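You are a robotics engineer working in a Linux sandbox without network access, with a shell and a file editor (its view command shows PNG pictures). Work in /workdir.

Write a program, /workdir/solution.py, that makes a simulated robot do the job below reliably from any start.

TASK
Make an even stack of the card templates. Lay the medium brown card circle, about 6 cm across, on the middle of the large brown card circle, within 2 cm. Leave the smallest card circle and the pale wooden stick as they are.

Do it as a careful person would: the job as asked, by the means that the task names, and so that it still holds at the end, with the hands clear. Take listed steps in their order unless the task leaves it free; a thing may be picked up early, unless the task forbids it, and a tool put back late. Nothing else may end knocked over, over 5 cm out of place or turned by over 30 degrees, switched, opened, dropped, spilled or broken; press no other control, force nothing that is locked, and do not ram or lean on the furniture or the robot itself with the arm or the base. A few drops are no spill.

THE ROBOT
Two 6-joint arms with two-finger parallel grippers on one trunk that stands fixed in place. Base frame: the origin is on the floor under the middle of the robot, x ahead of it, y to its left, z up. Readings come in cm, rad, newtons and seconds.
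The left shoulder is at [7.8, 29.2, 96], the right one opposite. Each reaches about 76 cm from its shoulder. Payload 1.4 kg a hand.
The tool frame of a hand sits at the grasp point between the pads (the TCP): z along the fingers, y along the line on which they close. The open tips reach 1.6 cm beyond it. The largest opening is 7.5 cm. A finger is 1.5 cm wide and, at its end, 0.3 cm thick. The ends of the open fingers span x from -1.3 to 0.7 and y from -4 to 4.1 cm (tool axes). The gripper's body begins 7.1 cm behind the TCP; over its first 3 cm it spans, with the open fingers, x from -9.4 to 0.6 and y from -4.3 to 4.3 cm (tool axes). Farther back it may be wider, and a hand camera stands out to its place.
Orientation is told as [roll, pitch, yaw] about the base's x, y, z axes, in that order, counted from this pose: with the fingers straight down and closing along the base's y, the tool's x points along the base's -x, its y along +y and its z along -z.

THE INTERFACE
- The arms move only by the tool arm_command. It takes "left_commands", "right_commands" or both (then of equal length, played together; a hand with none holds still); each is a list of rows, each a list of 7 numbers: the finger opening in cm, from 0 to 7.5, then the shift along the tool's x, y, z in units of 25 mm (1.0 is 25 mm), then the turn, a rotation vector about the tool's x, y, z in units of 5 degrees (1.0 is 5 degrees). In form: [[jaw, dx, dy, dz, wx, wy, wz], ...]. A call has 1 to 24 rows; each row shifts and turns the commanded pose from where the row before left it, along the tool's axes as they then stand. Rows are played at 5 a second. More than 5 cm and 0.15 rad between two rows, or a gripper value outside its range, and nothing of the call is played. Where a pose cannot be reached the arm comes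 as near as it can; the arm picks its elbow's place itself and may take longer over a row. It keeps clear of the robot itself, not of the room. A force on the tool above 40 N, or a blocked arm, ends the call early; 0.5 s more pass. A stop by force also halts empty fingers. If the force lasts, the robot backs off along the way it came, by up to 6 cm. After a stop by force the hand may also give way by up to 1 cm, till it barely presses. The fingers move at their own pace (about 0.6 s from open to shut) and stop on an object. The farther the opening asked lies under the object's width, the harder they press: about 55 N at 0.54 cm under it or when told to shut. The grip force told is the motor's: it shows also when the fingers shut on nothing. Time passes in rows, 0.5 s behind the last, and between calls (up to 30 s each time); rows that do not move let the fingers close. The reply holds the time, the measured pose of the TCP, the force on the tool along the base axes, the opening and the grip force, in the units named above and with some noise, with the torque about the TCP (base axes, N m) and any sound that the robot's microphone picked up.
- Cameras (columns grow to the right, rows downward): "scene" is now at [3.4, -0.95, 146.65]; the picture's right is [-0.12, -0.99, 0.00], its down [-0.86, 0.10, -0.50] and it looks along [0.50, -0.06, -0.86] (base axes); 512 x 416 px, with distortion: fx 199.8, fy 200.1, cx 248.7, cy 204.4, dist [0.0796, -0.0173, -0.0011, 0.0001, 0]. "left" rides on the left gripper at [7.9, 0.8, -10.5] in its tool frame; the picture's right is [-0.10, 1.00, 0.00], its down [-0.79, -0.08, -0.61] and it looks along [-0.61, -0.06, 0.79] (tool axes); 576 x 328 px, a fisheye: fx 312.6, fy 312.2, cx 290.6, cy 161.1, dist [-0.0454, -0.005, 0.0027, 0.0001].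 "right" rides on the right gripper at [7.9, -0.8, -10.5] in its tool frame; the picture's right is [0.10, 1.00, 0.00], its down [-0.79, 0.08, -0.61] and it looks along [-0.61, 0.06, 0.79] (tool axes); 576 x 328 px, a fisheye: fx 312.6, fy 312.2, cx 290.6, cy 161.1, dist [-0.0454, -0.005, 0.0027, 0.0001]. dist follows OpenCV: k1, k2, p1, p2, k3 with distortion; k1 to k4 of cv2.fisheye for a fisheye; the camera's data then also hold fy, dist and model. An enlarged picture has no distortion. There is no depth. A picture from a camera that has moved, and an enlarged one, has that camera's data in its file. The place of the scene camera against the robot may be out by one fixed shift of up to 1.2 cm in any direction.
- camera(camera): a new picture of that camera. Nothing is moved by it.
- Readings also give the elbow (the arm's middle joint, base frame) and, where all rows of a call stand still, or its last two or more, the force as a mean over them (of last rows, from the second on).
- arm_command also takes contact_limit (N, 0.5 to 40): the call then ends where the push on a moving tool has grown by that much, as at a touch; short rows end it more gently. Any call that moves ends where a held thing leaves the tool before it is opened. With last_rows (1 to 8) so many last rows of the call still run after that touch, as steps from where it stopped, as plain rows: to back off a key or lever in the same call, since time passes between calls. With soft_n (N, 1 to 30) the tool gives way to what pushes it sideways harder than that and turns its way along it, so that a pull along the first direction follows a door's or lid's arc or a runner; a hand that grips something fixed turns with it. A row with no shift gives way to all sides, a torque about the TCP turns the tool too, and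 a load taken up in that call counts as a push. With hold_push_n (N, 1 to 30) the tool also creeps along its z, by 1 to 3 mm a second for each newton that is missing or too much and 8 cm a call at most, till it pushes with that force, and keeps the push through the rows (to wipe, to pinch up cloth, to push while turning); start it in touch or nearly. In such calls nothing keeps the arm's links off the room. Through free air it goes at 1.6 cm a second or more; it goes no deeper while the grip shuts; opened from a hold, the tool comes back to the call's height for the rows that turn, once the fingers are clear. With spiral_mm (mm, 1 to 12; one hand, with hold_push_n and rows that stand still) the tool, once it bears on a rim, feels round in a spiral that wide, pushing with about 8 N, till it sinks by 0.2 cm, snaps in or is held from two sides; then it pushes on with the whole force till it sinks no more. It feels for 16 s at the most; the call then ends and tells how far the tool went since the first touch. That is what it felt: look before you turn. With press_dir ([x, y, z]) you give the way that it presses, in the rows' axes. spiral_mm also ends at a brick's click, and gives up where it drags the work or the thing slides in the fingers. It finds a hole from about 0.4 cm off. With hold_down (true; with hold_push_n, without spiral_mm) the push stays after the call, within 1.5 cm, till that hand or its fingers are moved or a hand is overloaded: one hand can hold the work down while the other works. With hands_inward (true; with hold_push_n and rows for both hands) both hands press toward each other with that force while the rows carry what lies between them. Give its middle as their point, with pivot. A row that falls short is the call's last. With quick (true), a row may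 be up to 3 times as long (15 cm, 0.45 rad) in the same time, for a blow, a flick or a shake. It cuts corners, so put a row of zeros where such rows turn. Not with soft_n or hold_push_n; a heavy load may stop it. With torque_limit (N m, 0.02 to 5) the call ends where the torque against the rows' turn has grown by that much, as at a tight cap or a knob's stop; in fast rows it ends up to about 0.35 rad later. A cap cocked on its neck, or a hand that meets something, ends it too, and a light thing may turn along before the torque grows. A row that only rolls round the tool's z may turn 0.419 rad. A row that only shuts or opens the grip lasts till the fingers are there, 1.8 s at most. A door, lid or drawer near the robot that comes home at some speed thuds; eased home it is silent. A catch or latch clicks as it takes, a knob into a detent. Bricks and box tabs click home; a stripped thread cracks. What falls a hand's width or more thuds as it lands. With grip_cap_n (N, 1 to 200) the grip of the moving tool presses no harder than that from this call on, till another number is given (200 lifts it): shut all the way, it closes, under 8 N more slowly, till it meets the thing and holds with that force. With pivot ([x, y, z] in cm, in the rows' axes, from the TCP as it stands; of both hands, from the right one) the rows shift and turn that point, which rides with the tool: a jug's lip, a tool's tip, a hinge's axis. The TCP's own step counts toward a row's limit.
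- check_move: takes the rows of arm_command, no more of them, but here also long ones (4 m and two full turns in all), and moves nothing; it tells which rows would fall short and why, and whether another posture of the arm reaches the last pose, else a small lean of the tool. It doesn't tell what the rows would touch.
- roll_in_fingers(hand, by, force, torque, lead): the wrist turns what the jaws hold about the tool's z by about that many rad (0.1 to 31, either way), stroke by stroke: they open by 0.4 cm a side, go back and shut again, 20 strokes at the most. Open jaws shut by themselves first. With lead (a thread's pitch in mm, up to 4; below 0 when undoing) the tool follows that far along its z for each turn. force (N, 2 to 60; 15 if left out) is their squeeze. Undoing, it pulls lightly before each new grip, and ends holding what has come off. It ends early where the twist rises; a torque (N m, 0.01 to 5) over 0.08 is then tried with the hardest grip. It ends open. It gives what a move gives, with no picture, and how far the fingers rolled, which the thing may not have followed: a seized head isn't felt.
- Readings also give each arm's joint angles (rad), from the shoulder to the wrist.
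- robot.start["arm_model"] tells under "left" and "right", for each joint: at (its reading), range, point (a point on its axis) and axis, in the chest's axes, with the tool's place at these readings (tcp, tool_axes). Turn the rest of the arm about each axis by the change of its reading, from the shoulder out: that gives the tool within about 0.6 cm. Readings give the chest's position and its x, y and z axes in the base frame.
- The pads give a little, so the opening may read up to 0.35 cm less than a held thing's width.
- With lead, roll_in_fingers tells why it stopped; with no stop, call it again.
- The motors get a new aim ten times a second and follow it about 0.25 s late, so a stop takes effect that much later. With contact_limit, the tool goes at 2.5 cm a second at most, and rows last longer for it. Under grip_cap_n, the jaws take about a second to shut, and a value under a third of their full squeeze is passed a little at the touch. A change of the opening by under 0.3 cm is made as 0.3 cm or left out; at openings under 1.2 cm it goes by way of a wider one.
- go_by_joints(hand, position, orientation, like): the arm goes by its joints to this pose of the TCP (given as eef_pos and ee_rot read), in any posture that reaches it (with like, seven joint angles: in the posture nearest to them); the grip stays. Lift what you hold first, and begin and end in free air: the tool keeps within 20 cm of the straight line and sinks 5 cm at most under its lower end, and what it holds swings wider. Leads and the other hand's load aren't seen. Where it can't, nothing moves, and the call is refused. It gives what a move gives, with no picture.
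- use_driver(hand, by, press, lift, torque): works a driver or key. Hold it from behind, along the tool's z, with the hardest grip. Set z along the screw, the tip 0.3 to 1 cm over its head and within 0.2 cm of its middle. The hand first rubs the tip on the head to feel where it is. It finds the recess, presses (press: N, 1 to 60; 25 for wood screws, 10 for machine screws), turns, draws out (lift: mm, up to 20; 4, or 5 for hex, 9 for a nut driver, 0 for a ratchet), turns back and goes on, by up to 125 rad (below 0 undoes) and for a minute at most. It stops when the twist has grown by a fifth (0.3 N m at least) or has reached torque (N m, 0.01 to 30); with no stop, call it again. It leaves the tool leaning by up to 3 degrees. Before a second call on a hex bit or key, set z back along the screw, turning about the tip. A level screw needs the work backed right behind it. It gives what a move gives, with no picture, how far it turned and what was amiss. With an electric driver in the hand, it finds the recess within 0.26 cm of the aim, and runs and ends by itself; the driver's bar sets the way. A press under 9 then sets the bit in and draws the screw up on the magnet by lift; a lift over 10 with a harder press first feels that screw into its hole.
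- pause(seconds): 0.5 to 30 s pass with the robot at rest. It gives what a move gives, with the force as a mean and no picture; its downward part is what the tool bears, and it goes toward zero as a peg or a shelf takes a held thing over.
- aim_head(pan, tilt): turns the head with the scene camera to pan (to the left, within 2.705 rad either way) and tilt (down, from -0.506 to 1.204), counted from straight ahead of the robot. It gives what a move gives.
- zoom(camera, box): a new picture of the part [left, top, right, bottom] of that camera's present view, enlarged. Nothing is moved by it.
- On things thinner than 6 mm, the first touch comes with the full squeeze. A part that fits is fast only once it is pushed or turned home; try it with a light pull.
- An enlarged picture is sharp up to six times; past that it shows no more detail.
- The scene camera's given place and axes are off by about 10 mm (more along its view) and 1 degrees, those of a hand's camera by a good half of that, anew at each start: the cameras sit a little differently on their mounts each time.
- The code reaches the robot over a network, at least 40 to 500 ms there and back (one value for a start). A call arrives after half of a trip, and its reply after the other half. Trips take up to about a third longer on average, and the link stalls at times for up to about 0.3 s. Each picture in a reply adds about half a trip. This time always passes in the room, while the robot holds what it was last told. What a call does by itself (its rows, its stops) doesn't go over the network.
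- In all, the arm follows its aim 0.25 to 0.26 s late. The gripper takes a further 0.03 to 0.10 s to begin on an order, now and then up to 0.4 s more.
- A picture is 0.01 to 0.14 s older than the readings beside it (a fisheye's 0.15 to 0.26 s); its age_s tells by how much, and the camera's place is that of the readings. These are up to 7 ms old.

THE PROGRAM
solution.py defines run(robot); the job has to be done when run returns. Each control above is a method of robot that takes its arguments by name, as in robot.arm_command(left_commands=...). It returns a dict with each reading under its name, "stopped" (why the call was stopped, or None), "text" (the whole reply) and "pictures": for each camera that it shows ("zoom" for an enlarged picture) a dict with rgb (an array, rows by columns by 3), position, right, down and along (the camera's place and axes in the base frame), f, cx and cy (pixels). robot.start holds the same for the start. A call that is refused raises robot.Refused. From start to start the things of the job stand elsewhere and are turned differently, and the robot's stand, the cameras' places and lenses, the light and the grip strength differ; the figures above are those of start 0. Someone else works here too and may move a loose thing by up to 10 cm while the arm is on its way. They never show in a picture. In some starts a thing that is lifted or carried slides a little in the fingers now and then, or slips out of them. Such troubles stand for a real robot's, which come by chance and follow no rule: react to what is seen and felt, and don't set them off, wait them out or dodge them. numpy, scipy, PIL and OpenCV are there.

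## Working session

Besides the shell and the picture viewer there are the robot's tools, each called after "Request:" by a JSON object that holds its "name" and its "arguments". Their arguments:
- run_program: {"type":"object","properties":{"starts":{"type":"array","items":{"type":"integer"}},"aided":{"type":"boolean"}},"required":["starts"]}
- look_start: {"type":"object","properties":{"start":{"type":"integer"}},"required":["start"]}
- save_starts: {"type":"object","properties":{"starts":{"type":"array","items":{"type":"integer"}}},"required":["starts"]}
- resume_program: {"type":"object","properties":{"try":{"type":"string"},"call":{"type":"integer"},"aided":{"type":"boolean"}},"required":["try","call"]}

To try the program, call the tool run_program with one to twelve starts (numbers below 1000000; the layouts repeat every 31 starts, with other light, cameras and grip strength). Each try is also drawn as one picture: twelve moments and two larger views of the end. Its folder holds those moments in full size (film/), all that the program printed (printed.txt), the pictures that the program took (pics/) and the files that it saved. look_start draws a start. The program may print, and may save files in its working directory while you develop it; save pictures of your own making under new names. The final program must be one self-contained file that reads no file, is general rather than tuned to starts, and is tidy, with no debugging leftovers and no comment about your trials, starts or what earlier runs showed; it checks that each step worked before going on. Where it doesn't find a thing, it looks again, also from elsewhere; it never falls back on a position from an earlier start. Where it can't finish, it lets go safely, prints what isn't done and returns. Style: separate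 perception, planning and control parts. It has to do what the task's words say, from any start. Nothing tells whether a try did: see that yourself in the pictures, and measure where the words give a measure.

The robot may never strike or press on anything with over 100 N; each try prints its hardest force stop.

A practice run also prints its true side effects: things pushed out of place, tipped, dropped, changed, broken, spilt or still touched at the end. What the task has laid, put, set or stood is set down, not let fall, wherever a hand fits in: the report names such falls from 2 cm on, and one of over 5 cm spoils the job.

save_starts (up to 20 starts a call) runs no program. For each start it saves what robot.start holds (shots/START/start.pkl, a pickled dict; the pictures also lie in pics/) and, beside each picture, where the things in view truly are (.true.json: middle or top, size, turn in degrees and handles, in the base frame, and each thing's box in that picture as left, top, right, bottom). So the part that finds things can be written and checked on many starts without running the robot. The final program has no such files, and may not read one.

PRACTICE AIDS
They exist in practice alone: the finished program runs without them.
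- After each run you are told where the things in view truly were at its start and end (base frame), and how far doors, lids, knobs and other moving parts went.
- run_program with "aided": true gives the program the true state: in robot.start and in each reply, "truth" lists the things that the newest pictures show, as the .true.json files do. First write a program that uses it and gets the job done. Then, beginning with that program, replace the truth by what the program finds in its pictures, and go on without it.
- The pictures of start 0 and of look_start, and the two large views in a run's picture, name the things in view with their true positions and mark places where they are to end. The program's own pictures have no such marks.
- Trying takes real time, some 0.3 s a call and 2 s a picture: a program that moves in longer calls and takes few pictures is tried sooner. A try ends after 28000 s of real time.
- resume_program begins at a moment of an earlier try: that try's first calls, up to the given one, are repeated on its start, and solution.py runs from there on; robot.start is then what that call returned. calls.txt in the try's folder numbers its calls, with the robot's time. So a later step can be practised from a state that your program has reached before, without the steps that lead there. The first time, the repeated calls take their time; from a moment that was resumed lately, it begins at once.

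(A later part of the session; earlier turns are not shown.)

Request:
{"name": "run_program", "arguments": {"starts": [26,27,28,29,30]}}

```text
start 26: the program ran to its end; ended at 96 s after 94 calls; force stops 0; side effects: none; picture: runs/036_start26/film.png
truly, at the start (base frame, cm): medium card circle middle [45.5, 4.3, 75.3], its own corners [[43.3, 6.5, 75.3], [43.3, 2.2, 75.3], [47.7, 2.2, 75.3], [47.7, 6.5, 75.3]], 100% lying open; large card circle middle [33.0, -5.0, 75.3], its own corners [[27.3, 0.7, 75.3], [27.3, -10.7, 75.3], [38.7, -10.7, 75.3], [38.7, 0.7, 75.3]], 100% lying open; wooden stuffing stick middle [49.1, -3.3, 75.9], turned 148.0 degrees; small card circle middle [49.6, -1.1, 75.3], its own corners [[48.2, 0.3, 75.3], [48.2, -2.5, 75.3], [50.9, -2.5, 75.3], [51.0, 0.3, 75.3]], 100% lying open; pink felt sheet middle [32.2, 27.8, 75.4], its own corners [[20.7, 36.0, 75.1], [19.6, 22.8, 75.1], [39.0, 15.4, 75.5], [42.0, 42.1, 75.2]], 100% lying open; lilac felt sheet middle [31.4, 16.4, 75.4], its own corners [[21.8, 27.4, 75.3], [19.7, 5.8, 75.1], [40.6, 3.3, 75.4], [39.8, 29.8, 75.4]], 100% lying open; short pencil middle [44.5, 14.5, 75.7], turned -78.0 degrees; purple felt offcut middle [50.6, 22.2, 75.5], its own corners [[47.3, 32.8, 75.4], [45.4, 12.1, 75.4], [57.5, 8.7, 75.4], [50.2, 35.2, 75.3]], 100% lying open; cutting mat middle [39.6, 10.6, 75.1], turned -90.0 degrees; doll leg middle [47.4, 39.6, 77.1], turned to -0.0 degrees (shut -12.0, open 85.0); drawing compass middle [55.1, 24.9, 75.7], turned -90.0 degrees; metal ruler middle [36.2, -18.2, 75.1], turned 14.0 degrees; blue felt offcut middle [37.1, 46.2, 75.1], its own corners [[27.6, 41.6, 75.1], [25.5, 36.8, 75.1], [43.6, 38.7, 75.1], [44.7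, 64.1, 75.1]], 100% lying open; doll leg middle [56.1, 38.6, 77.1], turned to -0.1 degrees (shut -12.0, open 85.0); pink felt circle middle [30.0, -27.5, 75.1], its own corners [[27.9, -25.4, 75.1], [27.9, -29.6, 75.1], [32.1, -29.6, 75.1], [32.1, -25.4, 75.1]], 100% lying open; pink felt circle middle [22.8, -28.0, 75.1], its own corners [[20.7, -25.9, 75.1], [20.7, -30.1, 75.1], [24.9, -30.1, 75.1], [24.9, -25.9, 75.1]], 100% lying open
truly, at the end (base frame, cm): medium card circle middle [32.8, -5.0, 75.4], its own corners [[30.0, -3.7, 75.4], [31.5, -7.8, 75.4], [35.6, -6.2, 75.4], [34.0, -2.2, 75.4]], 100% lying open; large card circle middle [32.7, -5.1, 75.3], its own corners [[27.0, 0.6, 75.3], [27.0, -10.8, 75.3], [38.5, -10.8, 75.3], [38.5, 0.7, 75.3]], 100% lying open; wooden stuffing stick middle [49.1, -3.4, 75.9], turned 148.0 degrees; small card circle middle [49.6, -1.1, 75.3], its own corners [[48.2, 0.3, 75.3], [48.2, -2.5, 75.3], [50.9, -2.5, 75.3], [50.9, 0.3, 75.3]], 100% lying open; lilac felt circle middle [30.0, -34.5, 75.1], its own corners [[27.9, -32.4, 75.1], [27.9, -36.6, 75.1], [32.1, -36.6, 75.1], [32.1, -32.4, 75.1]], 100% lying open; pink felt circle middle [30.0, -27.5, 75.1], its own corners [[27.9, -25.4, 75.1], [27.9, -29.6, 75.1], [32.1, -29.6, 75.1], [32.1, -25.4, 75.1]], 100% lying open; pink felt circle middle [22.8, -28.0, 75.1], its own corners [[20.7, -25.9, 75.1], [20.7, -30.1, 75.1], [24.9, -30.1, 75.1], [24.9, -25.9, 75.1]], 100% lying open; lilac felt circle middle [22.8, -35.0, 75.1], its own corners [[20.7, -32.9, 75.1], [20.7, -37.1, 75.1], [24.9, -37.1, 75.1], [24.9, -32.9, 75.1]], 100% lying open; pink felt sheet middle [32.2, 27.8, 75.4], its own corners [[20.7, 36.0, 75.1], [19.6, 22.8, 75.1], [39.0, 15.4,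 75.5], [42.0, 42.1, 75.2]], 100% lying open; small white felt dot middle [36.5, -28.5, 75.1], its own corners [[35.1, -27.1, 75.1], [35.1, -29.9, 75.1], [37.9, -29.9, 75.1], [37.9, -27.1, 75.1]], 100% lying open; coral felt flower middle [28.8, -41.8, 75.1], its own corners [[27.1, -39.5, 75.1], [26.0, -42.7, 75.1], [31.6, -42.7, 75.1], [30.5, -39.5, 75.1]], 100% lying open; small purple felt dot middle [22.0, -41.0, 75.1], its own corners [[20.6, -39.6, 75.1], [20.6, -42.4, 75.1], [23.4, -42.4, 75.1], [23.4, -39.6, 75.1]], 100% lying open; light felt leaf middle [36.5, -37.0, 75.1], its own corners [[35.2, -34.5, 75.1], [35.8, -38.4, 75.1], [37.8, -39.5, 75.1], [37.2, -35.6, 75.1]], 100% lying open; lilac felt sheet middle [31.4, 16.4, 75.4], its own corners [[21.8, 27.4, 75.3], [19.7, 5.8, 75.1], [40.5, 3.3, 75.5], [39.8, 29.8, 75.4]], 100% lying open; metal ruler middle [36.2, -18.2, 75.1], turned 14.0 degrees; glue gun switch middle [30.0, -58.0, 87.6], slid to 0.0 (shut 0.0, open 1.2)
truly, parts that move: doll leg turns from -12 (shut) to 85 (open) degrees: -0 at the start, -0 to -0 on the way, -0 at the end; doll leg turns from -12 (shut) to 85 (open) degrees: -0.1 at the start, -0.1 to -0.1 on the way, -0.1 at the end; doll leg turns from -12 (shut) to 85 (open) degrees: -0 at the start, -0 to -0 on the way, -0 at the end; near doll arm turns from -40 (shut) to 170 (open) degrees: 0 at the start, 0 to 0 on the way, 0 at the end; doll ear turns from -60 (shut) to 60 (open) degrees: 0.1 at the start, 0.1 to 0.1 on the way, 0.1 at the end; glue gun switch slides from 0 (shut) to 12 (open) mm: 0 at the start, 0 to 0 on the way, 0 at the end; compass leg turns from 8 (shut) to 90 (open) degrees: 48.1 at the start, 48.1 to 48.1 on the way, 48.1 at the end
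The medium card lies 0.1 cm from the middle of the large one.

start 27: the program ran to its end; ended at 85 s after 79 calls; force stops 0; side effects: none; picture: runs/036_start27/film.png
truly, at the start (base frame, cm): medium card circle middle [50.5, 4.3, 75.3], its own corners [[48.3, 6.5, 75.3], [48.3, 2.2, 75.3], [52.7, 2.2, 75.3], [52.7, 6.5, 75.3]], 100% lying open; large card circle middle [38.0, -5.0, 75.3], its own corners [[32.3, 0.7, 75.3], [32.3, -10.7, 75.3], [43.7, -10.7, 75.3], [43.7, 0.7, 75.3]], 100% lying open; wooden stuffing stick middle [57.7, -2.2, 75.9], turned -119.0 degrees; small card circle middle [54.6, -1.1, 75.3], its own corners [[53.2, 0.3, 75.3], [53.2, -2.5, 75.3], [55.9, -2.5, 75.3], [55.9, 0.3, 75.3]], 100% lying open; lilac felt sheet middle [36.4, 16.4, 75.4], its own corners [[26.8, 27.4, 75.3], [24.7, 5.8, 75.1], [45.6, 3.3, 75.4], [44.8, 29.8, 75.4]], 100% lying open; pink felt sheet middle [37.2, 27.8, 75.4], its own corners [[25.7, 36.0, 75.1], [24.6, 22.8, 75.1], [44.0, 15.4, 75.5], [47.0, 42.1, 75.2]], 100% lying open; cutting mat middle [44.6, 10.6, 75.1], turned -90.0 degrees; short pencil middle [49.5, 14.5, 75.7], turned -78.0 degrees; metal ruler middle [41.1, -18.3, 75.1], turned 14.0 degrees; purple felt offcut middle [55.6, 22.2, 75.5], its own corners [[52.3, 32.8, 75.4], [50.4, 12.1, 75.4], [62.5, 8.7, 75.4], [55.2, 35.2, 75.3]], 100% lying open; pink felt circle middle [35.0, -27.5, 75.1], its own corners [[32.9, -25.4, 75.1], [32.9, -29.6, 75.1], [37.1, -29.6, 75.1], [37.1, -25.4, 75.1]], 100% lying open; pink felt circle middle [27.8, -28.0, 75.1], its own corners [[25.7, -25.9, 75.1], [25.7, -30.1, 75.1], [29.9, -30.1, 75.1], [29.9, -25.9, 75.1]], 100% lying open; small white felt dot middle [41.5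, -28.5, 75.1], its own corners [[40.1, -27.1, 75.1], [40.1, -29.9, 75.1], [42.9, -29.9, 75.1], [42.9, -27.1, 75.1]], 100% lying open; drawing compass middle [60.1, 24.9, 75.7], turned -90.0 degrees; doll leg middle [52.4, 39.6, 77.1], turned to -0.0 degrees (shut -12.0, open 85.0); lilac felt circle middle [35.0, -34.5, 75.1], its own corners [[32.9, -32.4, 75.1], [32.9, -36.6, 75.1], [37.1, -36.6, 75.1], [37.1, -32.4, 75.1]], 100% lying open
truly, at the end (base frame, cm): medium card circle middle [38.1, -4.9, 75.4], its own corners [[35.5, -3.4, 75.4], [36.6, -7.5, 75.4], [40.8, -6.4, 75.4], [39.7, -2.3, 75.4]], 100% lying open; large card circle middle [37.9, -5.1, 75.3], its own corners [[32.2, 0.6, 75.3], [32.2, -10.8, 75.3], [43.7, -10.8, 75.3], [43.7, 0.7, 75.3]], 100% lying open; wooden stuffing stick middle [57.7, -2.2, 75.9], turned -119.0 degrees; small card circle middle [54.6, -1.1, 75.3], its own corners [[53.2, 0.2, 75.3], [53.2, -2.5, 75.3], [55.9, -2.5, 75.3], [55.9, 0.2, 75.3]], 100% lying open; lilac felt circle middle [27.8, -35.0, 75.1], its own corners [[25.7, -32.9, 75.1], [25.7, -37.1, 75.1], [29.9, -37.1, 75.1], [29.9, -32.9, 75.1]], 100% lying open; pink felt circle middle [27.8, -28.0, 75.1], its own corners [[25.7, -25.9, 75.1], [25.7, -30.1, 75.1], [29.9, -30.1, 75.1], [29.9, -25.9, 75.1]], 100% lying open; lilac felt circle middle [35.0, -34.5, 75.1], its own corners [[32.9, -32.4, 75.1], [32.9, -36.6, 75.1], [37.1, -36.6, 75.1], [37.1, -32.4, 75.1]], 100% lying open; pink felt circle middle [35.0, -27.5, 75.1], its own corners [[32.9, -25.4, 75.1], [32.9, -29.6, 75.1], [37.1, -29.6, 75.1], [37.1, -25.4, 75.1]], 100% lying open; small purple felt dot middle [27.0, -41.0, 75.1], its own corners [[25.6, -39.6, 75.1], [25.6, -42.4, 75.1],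 [28.4, -42.4, 75.1], [28.4, -39.6, 75.1]], 100% lying open; pink felt sheet middle [37.2, 27.8, 75.4], its own corners [[25.7, 36.0, 75.1], [24.6, 22.8, 75.1], [44.0, 15.4, 75.5], [47.0, 42.1, 75.2]], 100% lying open; coral felt flower middle [33.8, -41.8, 75.1], its own corners [[32.1, -39.5, 75.1], [31.0, -42.7, 75.1], [36.5, -42.7, 75.1], [35.5, -39.5, 75.1]], 100% lying open; small white felt dot middle [41.5, -28.5, 75.1], its own corners [[40.1, -27.1, 75.1], [40.1, -29.9, 75.1], [42.9, -29.9, 75.1], [42.9, -27.1, 75.1]], 100% lying open; pink felt flower middle [28.0, -47.0, 75.1], its own corners [[26.3, -44.7, 75.1], [25.2, -47.9, 75.1], [30.7, -47.9, 75.1], [29.7, -44.7, 75.1]], 100% lying open; light felt leaf middle [41.5, -37.1, 75.1], its own corners [[40.2, -34.6, 75.1], [40.8, -38.4, 75.1], [42.8, -39.5, 75.1], [42.2, -35.6, 75.1]], 100% lying open; glue gun switch middle [35.0, -58.0, 87.6], slid to 0.0 (shut 0.0, open 1.2); lilac felt sheet middle [36.4, 16.4, 75.4], its own corners [[26.8, 27.4, 75.3], [24.7, 5.8, 75.1], [45.6, 3.3, 75.4], [44.8, 29.8, 75.4]], 100% lying open
truly, parts that move: doll leg turns from -12 (shut) to 85 (open) degrees: -0 at the start, -0 to -0 on the way, -0 at the end; glue gun switch slides from 0 (shut) to 12 (open) mm: 0 at the start, 0 to 0 on the way, 0 at the end; compass leg turns from 8 (shut) to 90 (open) degrees: 48.1 at the start, 48.1 to 48.1 on the way, 48.1 at the end
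The medium card lies 0.3 cm from the middle of the large one.

start 28: the program ran to its end; ended at 126 s after 110 calls; force stops 0; side effects: none; picture: runs/036_start28/film.png
truly, at the start (base frame, cm): medium card circle middle [45.5, -5.7, 75.3], its own corners [[43.3, -3.5, 75.3], [43.3, -7.8, 75.3], [47.6, -7.8, 75.3], [47.7, -3.5, 75.3]], 100% lying open; large card circle middle [33.0, -15.0, 75.3], its own corners [[27.3, -9.3, 75.3], [27.3, -20.7, 75.3], [38.7, -20.7, 75.3], [38.7, -9.3, 75.3]], 100% lying open; wooden stuffing stick middle [52.2, -12.2, 75.9], turned 63.0 degrees; small card circle middle [49.6, -11.1, 75.3], its own corners [[48.2, -9.7, 75.3], [48.2, -12.5, 75.3], [50.9, -12.5, 75.3], [50.9, -9.7, 75.3]], 100% lying open; lilac felt sheet middle [31.4, 6.4, 75.4], its own corners [[21.8, 17.4, 75.3], [19.7, -4.2, 75.1], [40.6, -6.7, 75.4], [39.8, 19.8, 75.4]], 100% lying open; pink felt sheet middle [32.2, 17.8, 75.4], its own corners [[20.7, 26.0, 75.1], [19.6, 12.8, 75.1], [39.0, 5.4, 75.5], [42.0, 32.1, 75.2]], 100% lying open; metal ruler middle [36.1, -28.3, 75.1], turned 14.0 degrees; cutting mat middle [39.6, 0.6, 75.1], turned -90.0 degrees; short pencil middle [44.5, 4.5, 75.7], turned -78.0 degrees; pink felt circle middle [30.0, -37.5, 75.1], its own corners [[27.9, -35.4, 75.1], [27.9, -39.6, 75.1], [32.1, -39.6, 75.1], [32.1, -35.4, 75.1]], 100% lying open; purple felt offcut middle [50.6, 12.2, 75.5], its own corners [[47.3, 22.8, 75.4], [45.4, 2.1, 75.4], [57.5, -1.3, 75.4], [50.2, 25.2, 75.3]], 100% lying open; small white felt dot middle [36.5, -38.5, 75.1], its own corners [[35.1, -37.1, 75.1], [35.1, -39.9, 75.1], [37.9, -39.9, 75.1], [37.9, -37.1, 75.1]], 100% lying open; pink felt circle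 middle [22.8, -38.0, 75.1], its own corners [[20.7, -35.9, 75.1], [20.7, -40.1, 75.1], [24.9, -40.1, 75.1], [24.9, -35.9, 75.1]], 100% lying open; doll leg middle [47.4, 29.6, 77.1], turned to -0.0 degrees (shut -12.0, open 85.0); drawing compass middle [55.1, 14.9, 75.7], turned -90.0 degrees; blue felt offcut middle [37.1, 36.1, 75.1], its own corners [[27.6, 31.6, 75.1], [25.5, 26.8, 75.1], [43.6, 28.7, 75.1], [44.7, 54.1, 75.1]], 100% lying open
truly, at the end (base frame, cm): medium card circle middle [32.8, -14.7, 75.4], its own corners [[29.9, -13.7, 75.4], [31.8, -17.6, 75.4], [35.7, -15.6, 75.4], [33.8, -11.8, 75.4]], 100% lying open; large card circle middle [32.7, -15.0, 75.3], its own corners [[26.9, -9.4, 75.3], [27.1, -20.8, 75.3], [38.5, -20.7, 75.3], [38.4, -9.2, 75.3]], 100% lying open; wooden stuffing stick middle [52.2, -12.2, 75.9], turned 63.0 degrees; small card circle middle [49.5, -11.1, 75.3], its own corners [[48.2, -9.8, 75.3], [48.2, -12.5, 75.3], [50.9, -12.5, 75.3], [50.9, -9.8, 75.3]], 100% lying open; pink felt circle middle [30.0, -37.5, 75.1], its own corners [[27.9, -35.4, 75.1], [27.9, -39.6, 75.1], [32.1, -39.6, 75.1], [32.1, -35.4, 75.1]], 100% lying open; pink felt circle middle [22.8, -38.0, 75.1], its own corners [[20.7, -35.9, 75.1], [20.7, -40.1, 75.1], [24.9, -40.1, 75.1], [24.9, -35.9, 75.1]], 100% lying open; metal ruler middle [36.1, -28.3, 75.1], turned 14.0 degrees; blue felt offcut middle [37.1, 36.1, 75.1], its own corners [[27.6, 31.6, 75.1], [25.5, 26.8, 75.1], [43.6, 28.7, 75.1], [44.7, 54.1, 75.1]], 100% lying open; small white felt dot middle [36.5, -38.5, 75.1], its own corners [[35.1, -37.1, 75.1], [35.1, -39.9, 75.1], [37.9, -39.9, 75.1], [37.9, -37.1, 75.1]], 100% lying open; lilac felt circle middle [30.0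, -44.5, 75.1], its own corners [[27.9, -42.4, 75.1], [27.9, -46.6, 75.1], [32.1, -46.6, 75.1], [32.1, -42.4, 75.1]], 100% lying open; lilac felt circle middle [22.8, -45.0, 75.1], its own corners [[20.7, -42.9, 75.1], [20.7, -47.1, 75.1], [24.9, -47.1, 75.1], [24.9, -42.9, 75.1]], 100% lying open; doll ear middle [49.5, 49.0, 97.3], turned to 1.1 degrees (shut -60.0, open 60.0); pink felt sheet middle [32.2, 17.8, 75.4], its own corners [[20.7, 26.0, 75.1], [19.6, 12.8, 75.1], [39.0, 5.4, 75.5], [42.0, 32.1, 75.2]], 100% lying open; rolled felt strip middle [35.7, 46.9, 76.3], its own corners [[37.3, 46.2, 77.4], [36.4, 45.6, 75.2], [34.5, 48.0, 75.4], [35.3, 48.6, 77.5]], 30% lying open; near doll arm middle [46.5, 44.5, 81.7], turned to 0.0 degrees (shut -40.0, open 170.0); light felt leaf middle [36.5, -47.1, 75.1], its own corners [[35.1, -44.5, 75.1], [35.8, -48.4, 75.1], [37.8, -49.5, 75.1], [37.2, -45.6, 75.1]], 100% lying open
truly, parts that move: doll leg turns from -12 (shut) to 85 (open) degrees: -0 at the start, -0 to -0 on the way, -0 at the end; doll ear turns from -60 (shut) to 60 (open) degrees: 0.1 at the start, 0.1 to 1.1 on the way, 1.1 at the end; near doll arm turns from -40 (shut) to 170 (open) degrees: 0 at the start, 0 to 0 on the way, 0 at the end; compass leg turns from 8 (shut) to 90 (open) degrees: 48.1 at the start, 48.1 to 48.1 on the way, 48.1 at the end
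The medium card lies 0.3 cm from the middle of the large one.

start 29: the program ran to its end; ended at 111 s after 84 calls; force stops 0; side effects: none; picture: runs/036_start29/film.png
truly, at the start (base frame, cm): medium card circle middle [45.5, -5.7, 75.3], its own corners [[43.3, -3.5, 75.3], [43.3, -7.8, 75.3], [47.6, -7.8, 75.3], [47.7, -3.5, 75.3]], 100% lying open; large card circle middle [33.0, -15.0, 75.3], its own corners [[27.3, -9.3, 75.3], [27.3, -20.7, 75.3], [38.7, -20.7, 75.3], [38.7, -9.3, 75.3]], 100% lying open; wooden stuffing stick middle [54.6, -17.6, 75.9], turned 99.0 degrees; small card circle middle [49.6, -11.1, 75.3], its own corners [[48.2, -9.7, 75.3], [48.2, -12.5, 75.3], [50.9, -12.5, 75.3], [50.9, -9.7, 75.3]], 100% lying open; pink felt sheet middle [32.2, 17.8, 75.4], its own corners [[20.7, 26.0, 75.1], [19.6, 12.8, 75.1], [39.0, 5.4, 75.5], [42.0, 32.1, 75.2]], 100% lying open; lilac felt sheet middle [31.4, 6.4, 75.4], its own corners [[21.8, 17.4, 75.3], [19.7, -4.2, 75.1], [40.6, -6.7, 75.4], [39.8, 19.8, 75.4]], 100% lying open; short pencil middle [44.5, 4.5, 75.7], turned -78.0 degrees; doll leg middle [47.4, 29.6, 77.1], turned to -0.0 degrees (shut -12.0, open 85.0); purple felt offcut middle [50.6, 12.2, 75.5], its own corners [[47.3, 22.8, 75.4], [45.4, 2.1, 75.4], [57.5, -1.3, 75.4], [50.2, 25.2, 75.3]], 100% lying open; metal ruler middle [36.1, -28.3, 75.1], turned 14.0 degrees; cutting mat middle [39.6, 0.6, 75.1], turned -90.0 degrees; blue felt offcut middle [37.1, 36.1, 75.1], its own corners [[27.6, 31.6, 75.1], [25.5, 26.8, 75.1], [43.6, 28.7, 75.1], [44.7, 54.1, 75.1]], 100% lying open; drawing compass middle [55.1, 14.9, 75.7], turned -90.0 degrees; doll leg middle [56.1, 28.6, 77.1], turned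 to -0.1 degrees (shut -12.0, open 85.0); pink felt circle middle [30.0, -37.5, 75.1], its own corners [[27.9, -35.4, 75.1], [27.9, -39.6, 75.1], [32.1, -39.6, 75.1], [32.1, -35.4, 75.1]], 100% lying open; small white felt dot middle [36.5, -38.5, 75.1], its own corners [[35.1, -37.1, 75.1], [35.1, -39.9, 75.1], [37.9, -39.9, 75.1], [37.9, -37.1, 75.1]], 100% lying open
truly, at the end (base frame, cm): medium card circle middle [32.7, -14.8, 75.4], its own corners [[30.4, -12.8, 75.4], [30.6, -17.1, 75.4], [34.9, -16.8, 75.4], [34.7, -12.5, 75.4]], 100% lying open; large card circle middle [32.7, -15.0, 75.3], its own corners [[26.9, -9.3, 75.3], [27.0, -20.8, 75.3], [38.5, -20.7, 75.3], [38.4, -9.2, 75.3]], 100% lying open; wooden stuffing stick middle [54.6, -17.6, 75.9], turned 99.0 degrees; small card circle middle [49.5, -11.1, 75.3], its own corners [[48.2, -9.8, 75.3], [48.2, -12.5, 75.3], [50.9, -12.5, 75.3], [50.9, -9.8, 75.3]], 100% lying open; pink felt circle middle [30.0, -37.5, 75.1], its own corners [[27.9, -35.4, 75.1], [27.9, -39.6, 75.1], [32.1, -39.6, 75.1], [32.1, -35.4, 75.1]], 100% lying open; pink felt circle middle [22.8, -38.0, 75.1], its own corners [[20.7, -35.9, 75.1], [20.7, -40.1, 75.1], [24.9, -40.1, 75.1], [24.9, -35.9, 75.1]], 100% lying open; metal ruler middle [36.1, -28.3, 75.1], turned 14.0 degrees; blue felt offcut middle [37.1, 36.1, 75.1], its own corners [[27.6, 31.6, 75.1], [25.5, 26.8, 75.1], [43.6, 28.7, 75.1], [44.7, 54.1, 75.1]], 100% lying open; small white felt dot middle [36.5, -38.5, 75.1], its own corners [[35.1, -37.1, 75.1], [35.1, -39.9, 75.1], [37.9, -39.9, 75.1], [37.9, -37.1, 75.1]], 100% lying open; lilac felt circle middle [30.0, -44.5, 75.1], its own corners [[27.9, -42.4, 75.1], [27.9, -46.6, 75.1], [32.1, -46.6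, 75.1], [32.1, -42.4, 75.1]], 100% lying open; doll ear middle [49.5, 49.0, 97.3], turned to 1.4 degrees (shut -60.0, open 60.0); pink felt sheet middle [32.2, 17.8, 75.4], its own corners [[20.7, 26.0, 75.1], [19.6, 12.8, 75.1], [39.0, 5.4, 75.5], [42.0, 32.1, 75.2]], 100% lying open; lilac felt circle middle [22.8, -45.0, 75.1], its own corners [[20.7, -42.9, 75.1], [20.7, -47.1, 75.1], [24.9, -47.1, 75.1], [24.9, -42.9, 75.1]], 100% lying open; rolled felt strip middle [35.7, 46.9, 76.3], its own corners [[37.3, 46.2, 77.4], [36.4, 45.6, 75.2], [34.5, 48.0, 75.4], [35.3, 48.6, 77.5]], 30% lying open; near doll arm middle [46.5, 44.5, 81.7], turned to 0.0 degrees (shut -40.0, open 170.0); doll leg middle [47.4, 29.6, 77.1], turned to -0.0 degrees (shut -12.0, open 85.0)
truly, parts that move: doll leg turns from -12 (shut) to 85 (open) degrees: -0 at the start, -0 to -0 on the way, -0 at the end; doll leg turns from -12 (shut) to 85 (open) degrees: -0.1 at the start, -0.1 to -0.1 on the way, -0.1 at the end; doll ear turns from -60 (shut) to 60 (open) degrees: 0.1 at the start, 0.1 to 1.4 on the way, 1.4 at the end; near doll arm turns from -40 (shut) to 170 (open) degrees: 0 at the start, 0 to 0 on the way, 0 at the end; doll leg turns from -12 (shut) to 85 (open) degrees: -0 at the start, -0 to -0 on the way, -0 at the end; compass leg turns from 8 (shut) to 90 (open) degrees: 48.1 at the start, 48.1 to 48.1 on the way, 48.1 at the end
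The medium card lies 0.2 cm from the middle of the large one.

start 30: the program ran to its end; ended at 108 s after 105 calls; force stops 0; side effects: none; picture: runs/036_start30/film.png
truly, at the start (base frame, cm): medium card circle middle [50.5, -0.7, 75.3], its own corners [[48.3, 1.5, 75.3], [48.3, -2.8, 75.3], [52.7, -2.8, 75.3], [52.7, 1.5, 75.3]], 100% lying open; large card circle middle [38.0, -10.0, 75.3], its own corners [[32.3, -4.3, 75.3], [32.3, -15.7, 75.3], [43.7, -15.7, 75.3], [43.7, -4.3, 75.3]], 100% lying open; wooden stuffing stick middle [53.8, -8.1, 76.0], turned -157.0 degrees; small card circle middle [54.6, -6.1, 75.3], its own corners [[53.2, -4.7, 75.3], [53.2, -7.5, 75.3], [55.9, -7.5, 75.3], [55.9, -4.7, 75.3]], 100% lying open; metal ruler middle [41.1, -23.3, 75.1], turned 14.0 degrees; lilac felt sheet middle [36.4, 11.4, 75.4], its own corners [[26.8, 22.4, 75.3], [24.7, 0.8, 75.1], [45.6, -1.7, 75.4], [44.8, 24.8, 75.4]], 100% lying open; cutting mat middle [44.6, 5.6, 75.1], turned -90.0 degrees; pink felt circle middle [35.0, -32.5, 75.1], its own corners [[32.9, -30.4, 75.1], [32.9, -34.6, 75.1], [37.1, -34.6, 75.1], [37.1, -30.4, 75.1]], 100% lying open; small white felt dot middle [41.5, -33.5, 75.1], its own corners [[40.1, -32.1, 75.1], [40.1, -34.9, 75.1], [42.9, -34.9, 75.1], [42.9, -32.1, 75.1]], 100% lying open; pink felt sheet middle [37.2, 22.8, 75.4], its own corners [[25.7, 31.0, 75.1], [24.6, 17.8, 75.1], [44.0, 10.4, 75.5], [47.0, 37.1, 75.2]], 100% lying open; pink felt circle middle [27.8, -33.0, 75.1], its own corners [[25.7, -30.9, 75.1], [25.7, -35.1, 75.1], [29.9, -35.1, 75.1], [29.9, -30.9, 75.1]], 100% lying open; short pencil middle [49.5, 9.5, 75.7], turned -78.0 degrees; lilac felt circle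 middle [35.0, -39.5, 75.1], its own corners [[32.9, -37.4, 75.1], [32.9, -41.6, 75.1], [37.1, -41.6, 75.1], [37.1, -37.4, 75.1]], 100% lying open; lilac felt circle middle [27.8, -40.0, 75.1], its own corners [[25.7, -37.9, 75.1], [25.7, -42.1, 75.1], [29.9, -42.1, 75.1], [29.9, -37.9, 75.1]], 100% lying open; light felt leaf middle [41.5, -42.1, 75.1], its own corners [[40.1, -39.6, 75.1], [40.8, -43.4, 75.1], [42.8, -44.5, 75.1], [42.2, -40.6, 75.1]], 100% lying open; doll bonnet middle [56.0, -37.4, 75.8], its own corners [[50.6, -31.6, 75.1], [50.6, -43.4, 75.1], [61.4, -43.4, 75.1], [61.4, -31.6, 75.1]], 94% lying open
truly, at the end (base frame, cm): medium card circle middle [37.4, -9.9, 75.4], its own corners [[34.9, -8.2, 75.4], [35.7, -12.4, 75.4], [39.9, -11.6, 75.4], [39.1, -7.4, 75.4]], 100% lying open; large card circle middle [37.6, -10.1, 75.3], its own corners [[31.8, -4.4, 75.3], [32.0, -15.9, 75.3], [43.5, -15.7, 75.3], [43.3, -4.3, 75.3]], 100% lying open; wooden stuffing stick middle [53.8, -8.1, 76.0], turned -157.0 degrees; small card circle middle [54.6, -6.1, 75.3], its own corners [[53.2, -4.7, 75.3], [53.2, -7.5, 75.3], [55.9, -7.5, 75.3], [55.9, -4.7, 75.3]], 100% lying open; pink felt circle middle [27.8, -33.0, 75.1], its own corners [[25.7, -30.9, 75.1], [25.7, -35.1, 75.1], [29.9, -35.1, 75.1], [29.9, -30.9, 75.1]], 100% lying open; pink felt circle middle [35.0, -32.5, 75.1], its own corners [[32.9, -30.4, 75.1], [32.9, -34.6, 75.1], [37.1, -34.6, 75.1], [37.1, -30.4, 75.1]], 100% lying open; lilac felt circle middle [27.8, -40.0, 75.1], its own corners [[25.7, -37.9, 75.1], [25.7, -42.1, 75.1], [29.9, -42.1, 75.1], [29.9, -37.9, 75.1]], 100% lying open; lilac felt circle middle [35.0, -39.5, 75.1], its own corners [[32.9, -37.4, 75.1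], [32.9, -41.6, 75.1], [37.1, -41.6, 75.1], [37.1, -37.4, 75.1]], 100% lying open; pink felt sheet middle [37.2, 22.8, 75.4], its own corners [[25.7, 31.0, 75.1], [24.6, 17.8, 75.1], [44.0, 10.4, 75.5], [47.0, 37.1, 75.2]], 100% lying open; small purple felt dot middle [27.0, -46.0, 75.1], its own corners [[25.6, -44.6, 75.1], [25.6, -47.4, 75.1], [28.4, -47.4, 75.1], [28.4, -44.6, 75.1]], 100% lying open; small white felt dot middle [41.5, -33.5, 75.1], its own corners [[40.1, -32.1, 75.1], [40.1, -34.9, 75.1], [42.9, -34.9, 75.1], [42.9, -32.1, 75.1]], 100% lying open; metal ruler middle [41.1, -23.3, 75.1], turned 14.0 degrees; coral felt flower middle [33.8, -46.8, 75.1], its own corners [[32.1, -44.5, 75.1], [31.0, -47.7, 75.1], [36.5, -47.7, 75.1], [35.5, -44.5, 75.1]], 100% lying open; blue felt offcut middle [42.1, 41.1, 75.1], its own corners [[32.7, 36.6, 75.1], [30.5, 31.8, 75.1], [48.6, 33.7, 75.1], [49.7, 59.1, 75.1]], 100% lying open; light felt leaf middle [41.5, -42.1, 75.1], its own corners [[40.1, -39.6, 75.1], [40.8, -43.4, 75.1], [42.8, -44.5, 75.1], [42.2, -40.6, 75.1]], 100% lying open; pink felt flower middle [28.0, -52.0, 75.1], its own corners [[26.3, -49.7, 75.1], [25.2, -52.9, 75.1], [30.7, -52.9, 75.1], [29.7, -49.7, 75.1]], 100% lying open
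truly, parts that move: compass leg turns from 8 (shut) to 90 (open) degrees: 48.1 at the start, 48.1 to 48.1 on the way, 48.1 at the end
The medium card lies 0.3 cm from the middle of the large one.
```

View /workdir/runs/036_start29/film.png

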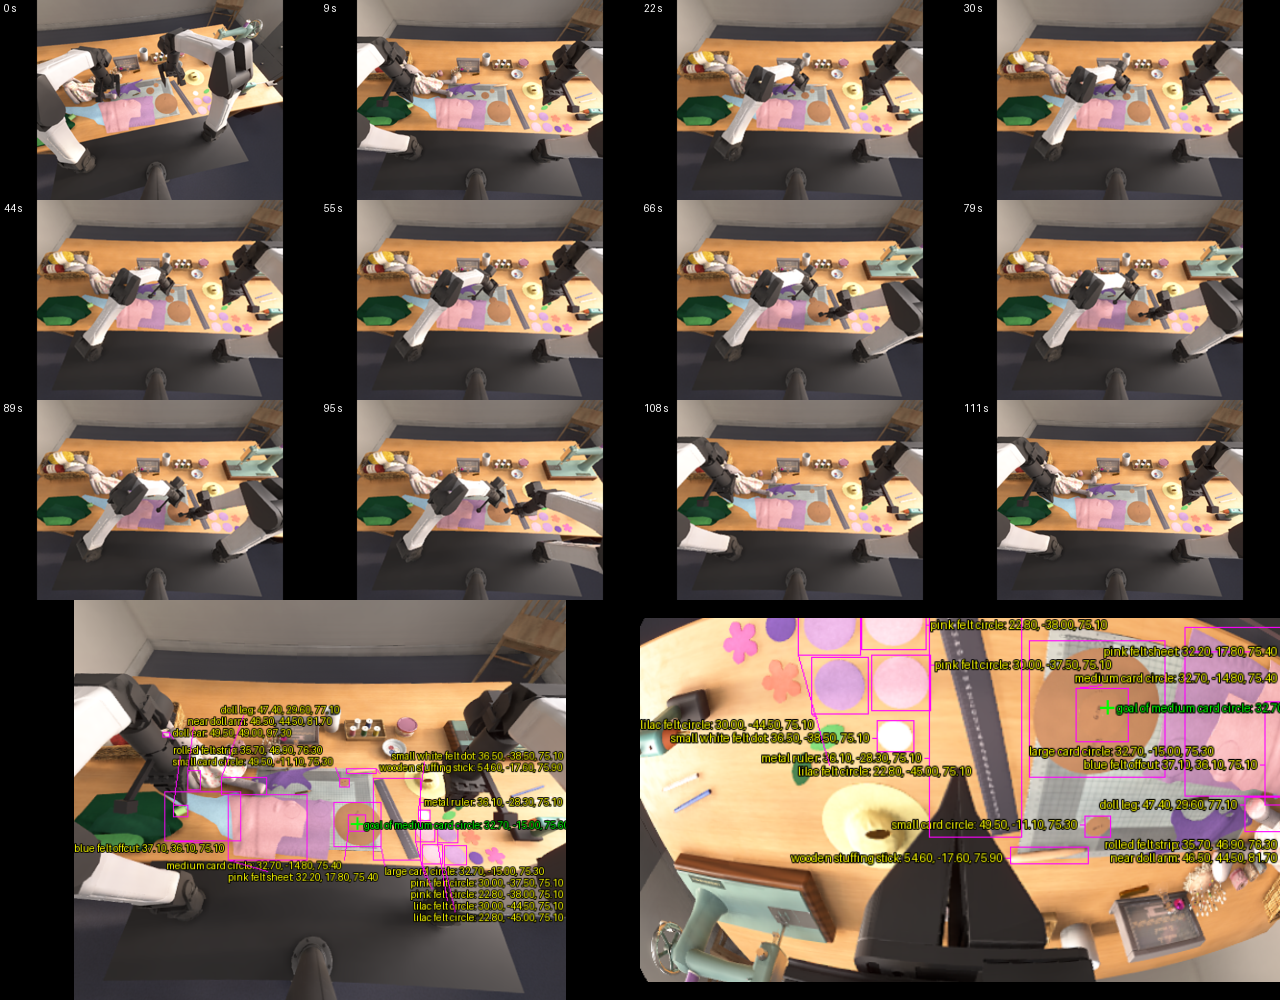

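```bash
cd /workdir; for s in 26 27 28 29 30; do echo "== $s"; cat runs/036_start$s/printed.txt | head -30; done; ls runs/036_start29; head -40 runs/036_start29/calls.txt | cut -c1-220
```

```text
== 26
The medium card lies 0.1 cm from the middle of the large one.
== 27
The medium card lies 0.3 cm from the middle of the large one.
== 28
The medium card lies 0.3 cm from the middle of the large one.
== 29
The medium card lies 0.2 cm from the middle of the large one.
== 30
The medium card lies 0.3 cm from the middle of the large one.
calls.txt
film
film.png
pics
printed.txt
solution.py
1 1.2 s go_by_joints
2 3.9 s arm_command
3 5.2 s go_by_joints
4 7.5 s arm_command
5 9.0 s aim_head
6 9.3 s camera
7 9.9 s zoom
8 11.8 s check_move
9 12.1 s camera
10 13.9 s go_by_joints
11 14.3 s camera
12 17.1 s arm_command
13 17.4 s camera
14 18.1 s zoom
15 19.9 s arm_command
16 21.1 s arm_command
17 22.5 s arm_command
18 23.8 s arm_command
19 25.0 s arm_command
20 26.8 s arm_command
21 27.3 s camera
22 30.1 s arm_command
23 31.7 s arm_command
24 32.1 s camera
25 33.4 s arm_command
26 34.5 s arm_command
27 34.9 s camera
28 36.5 s arm_command
29 37.6 s arm_command
30 38.0 s camera
31 41.2 s arm_command
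32 43.9 s arm_command
33 45.6 s arm_command
34 47.0 s arm_command
35 47.4 s camera
36 50.0 s arm_command
37 52.0 s arm_command
38 53.3 s arm_command
39 53.6 s camera
40 55.2 s check_move
```

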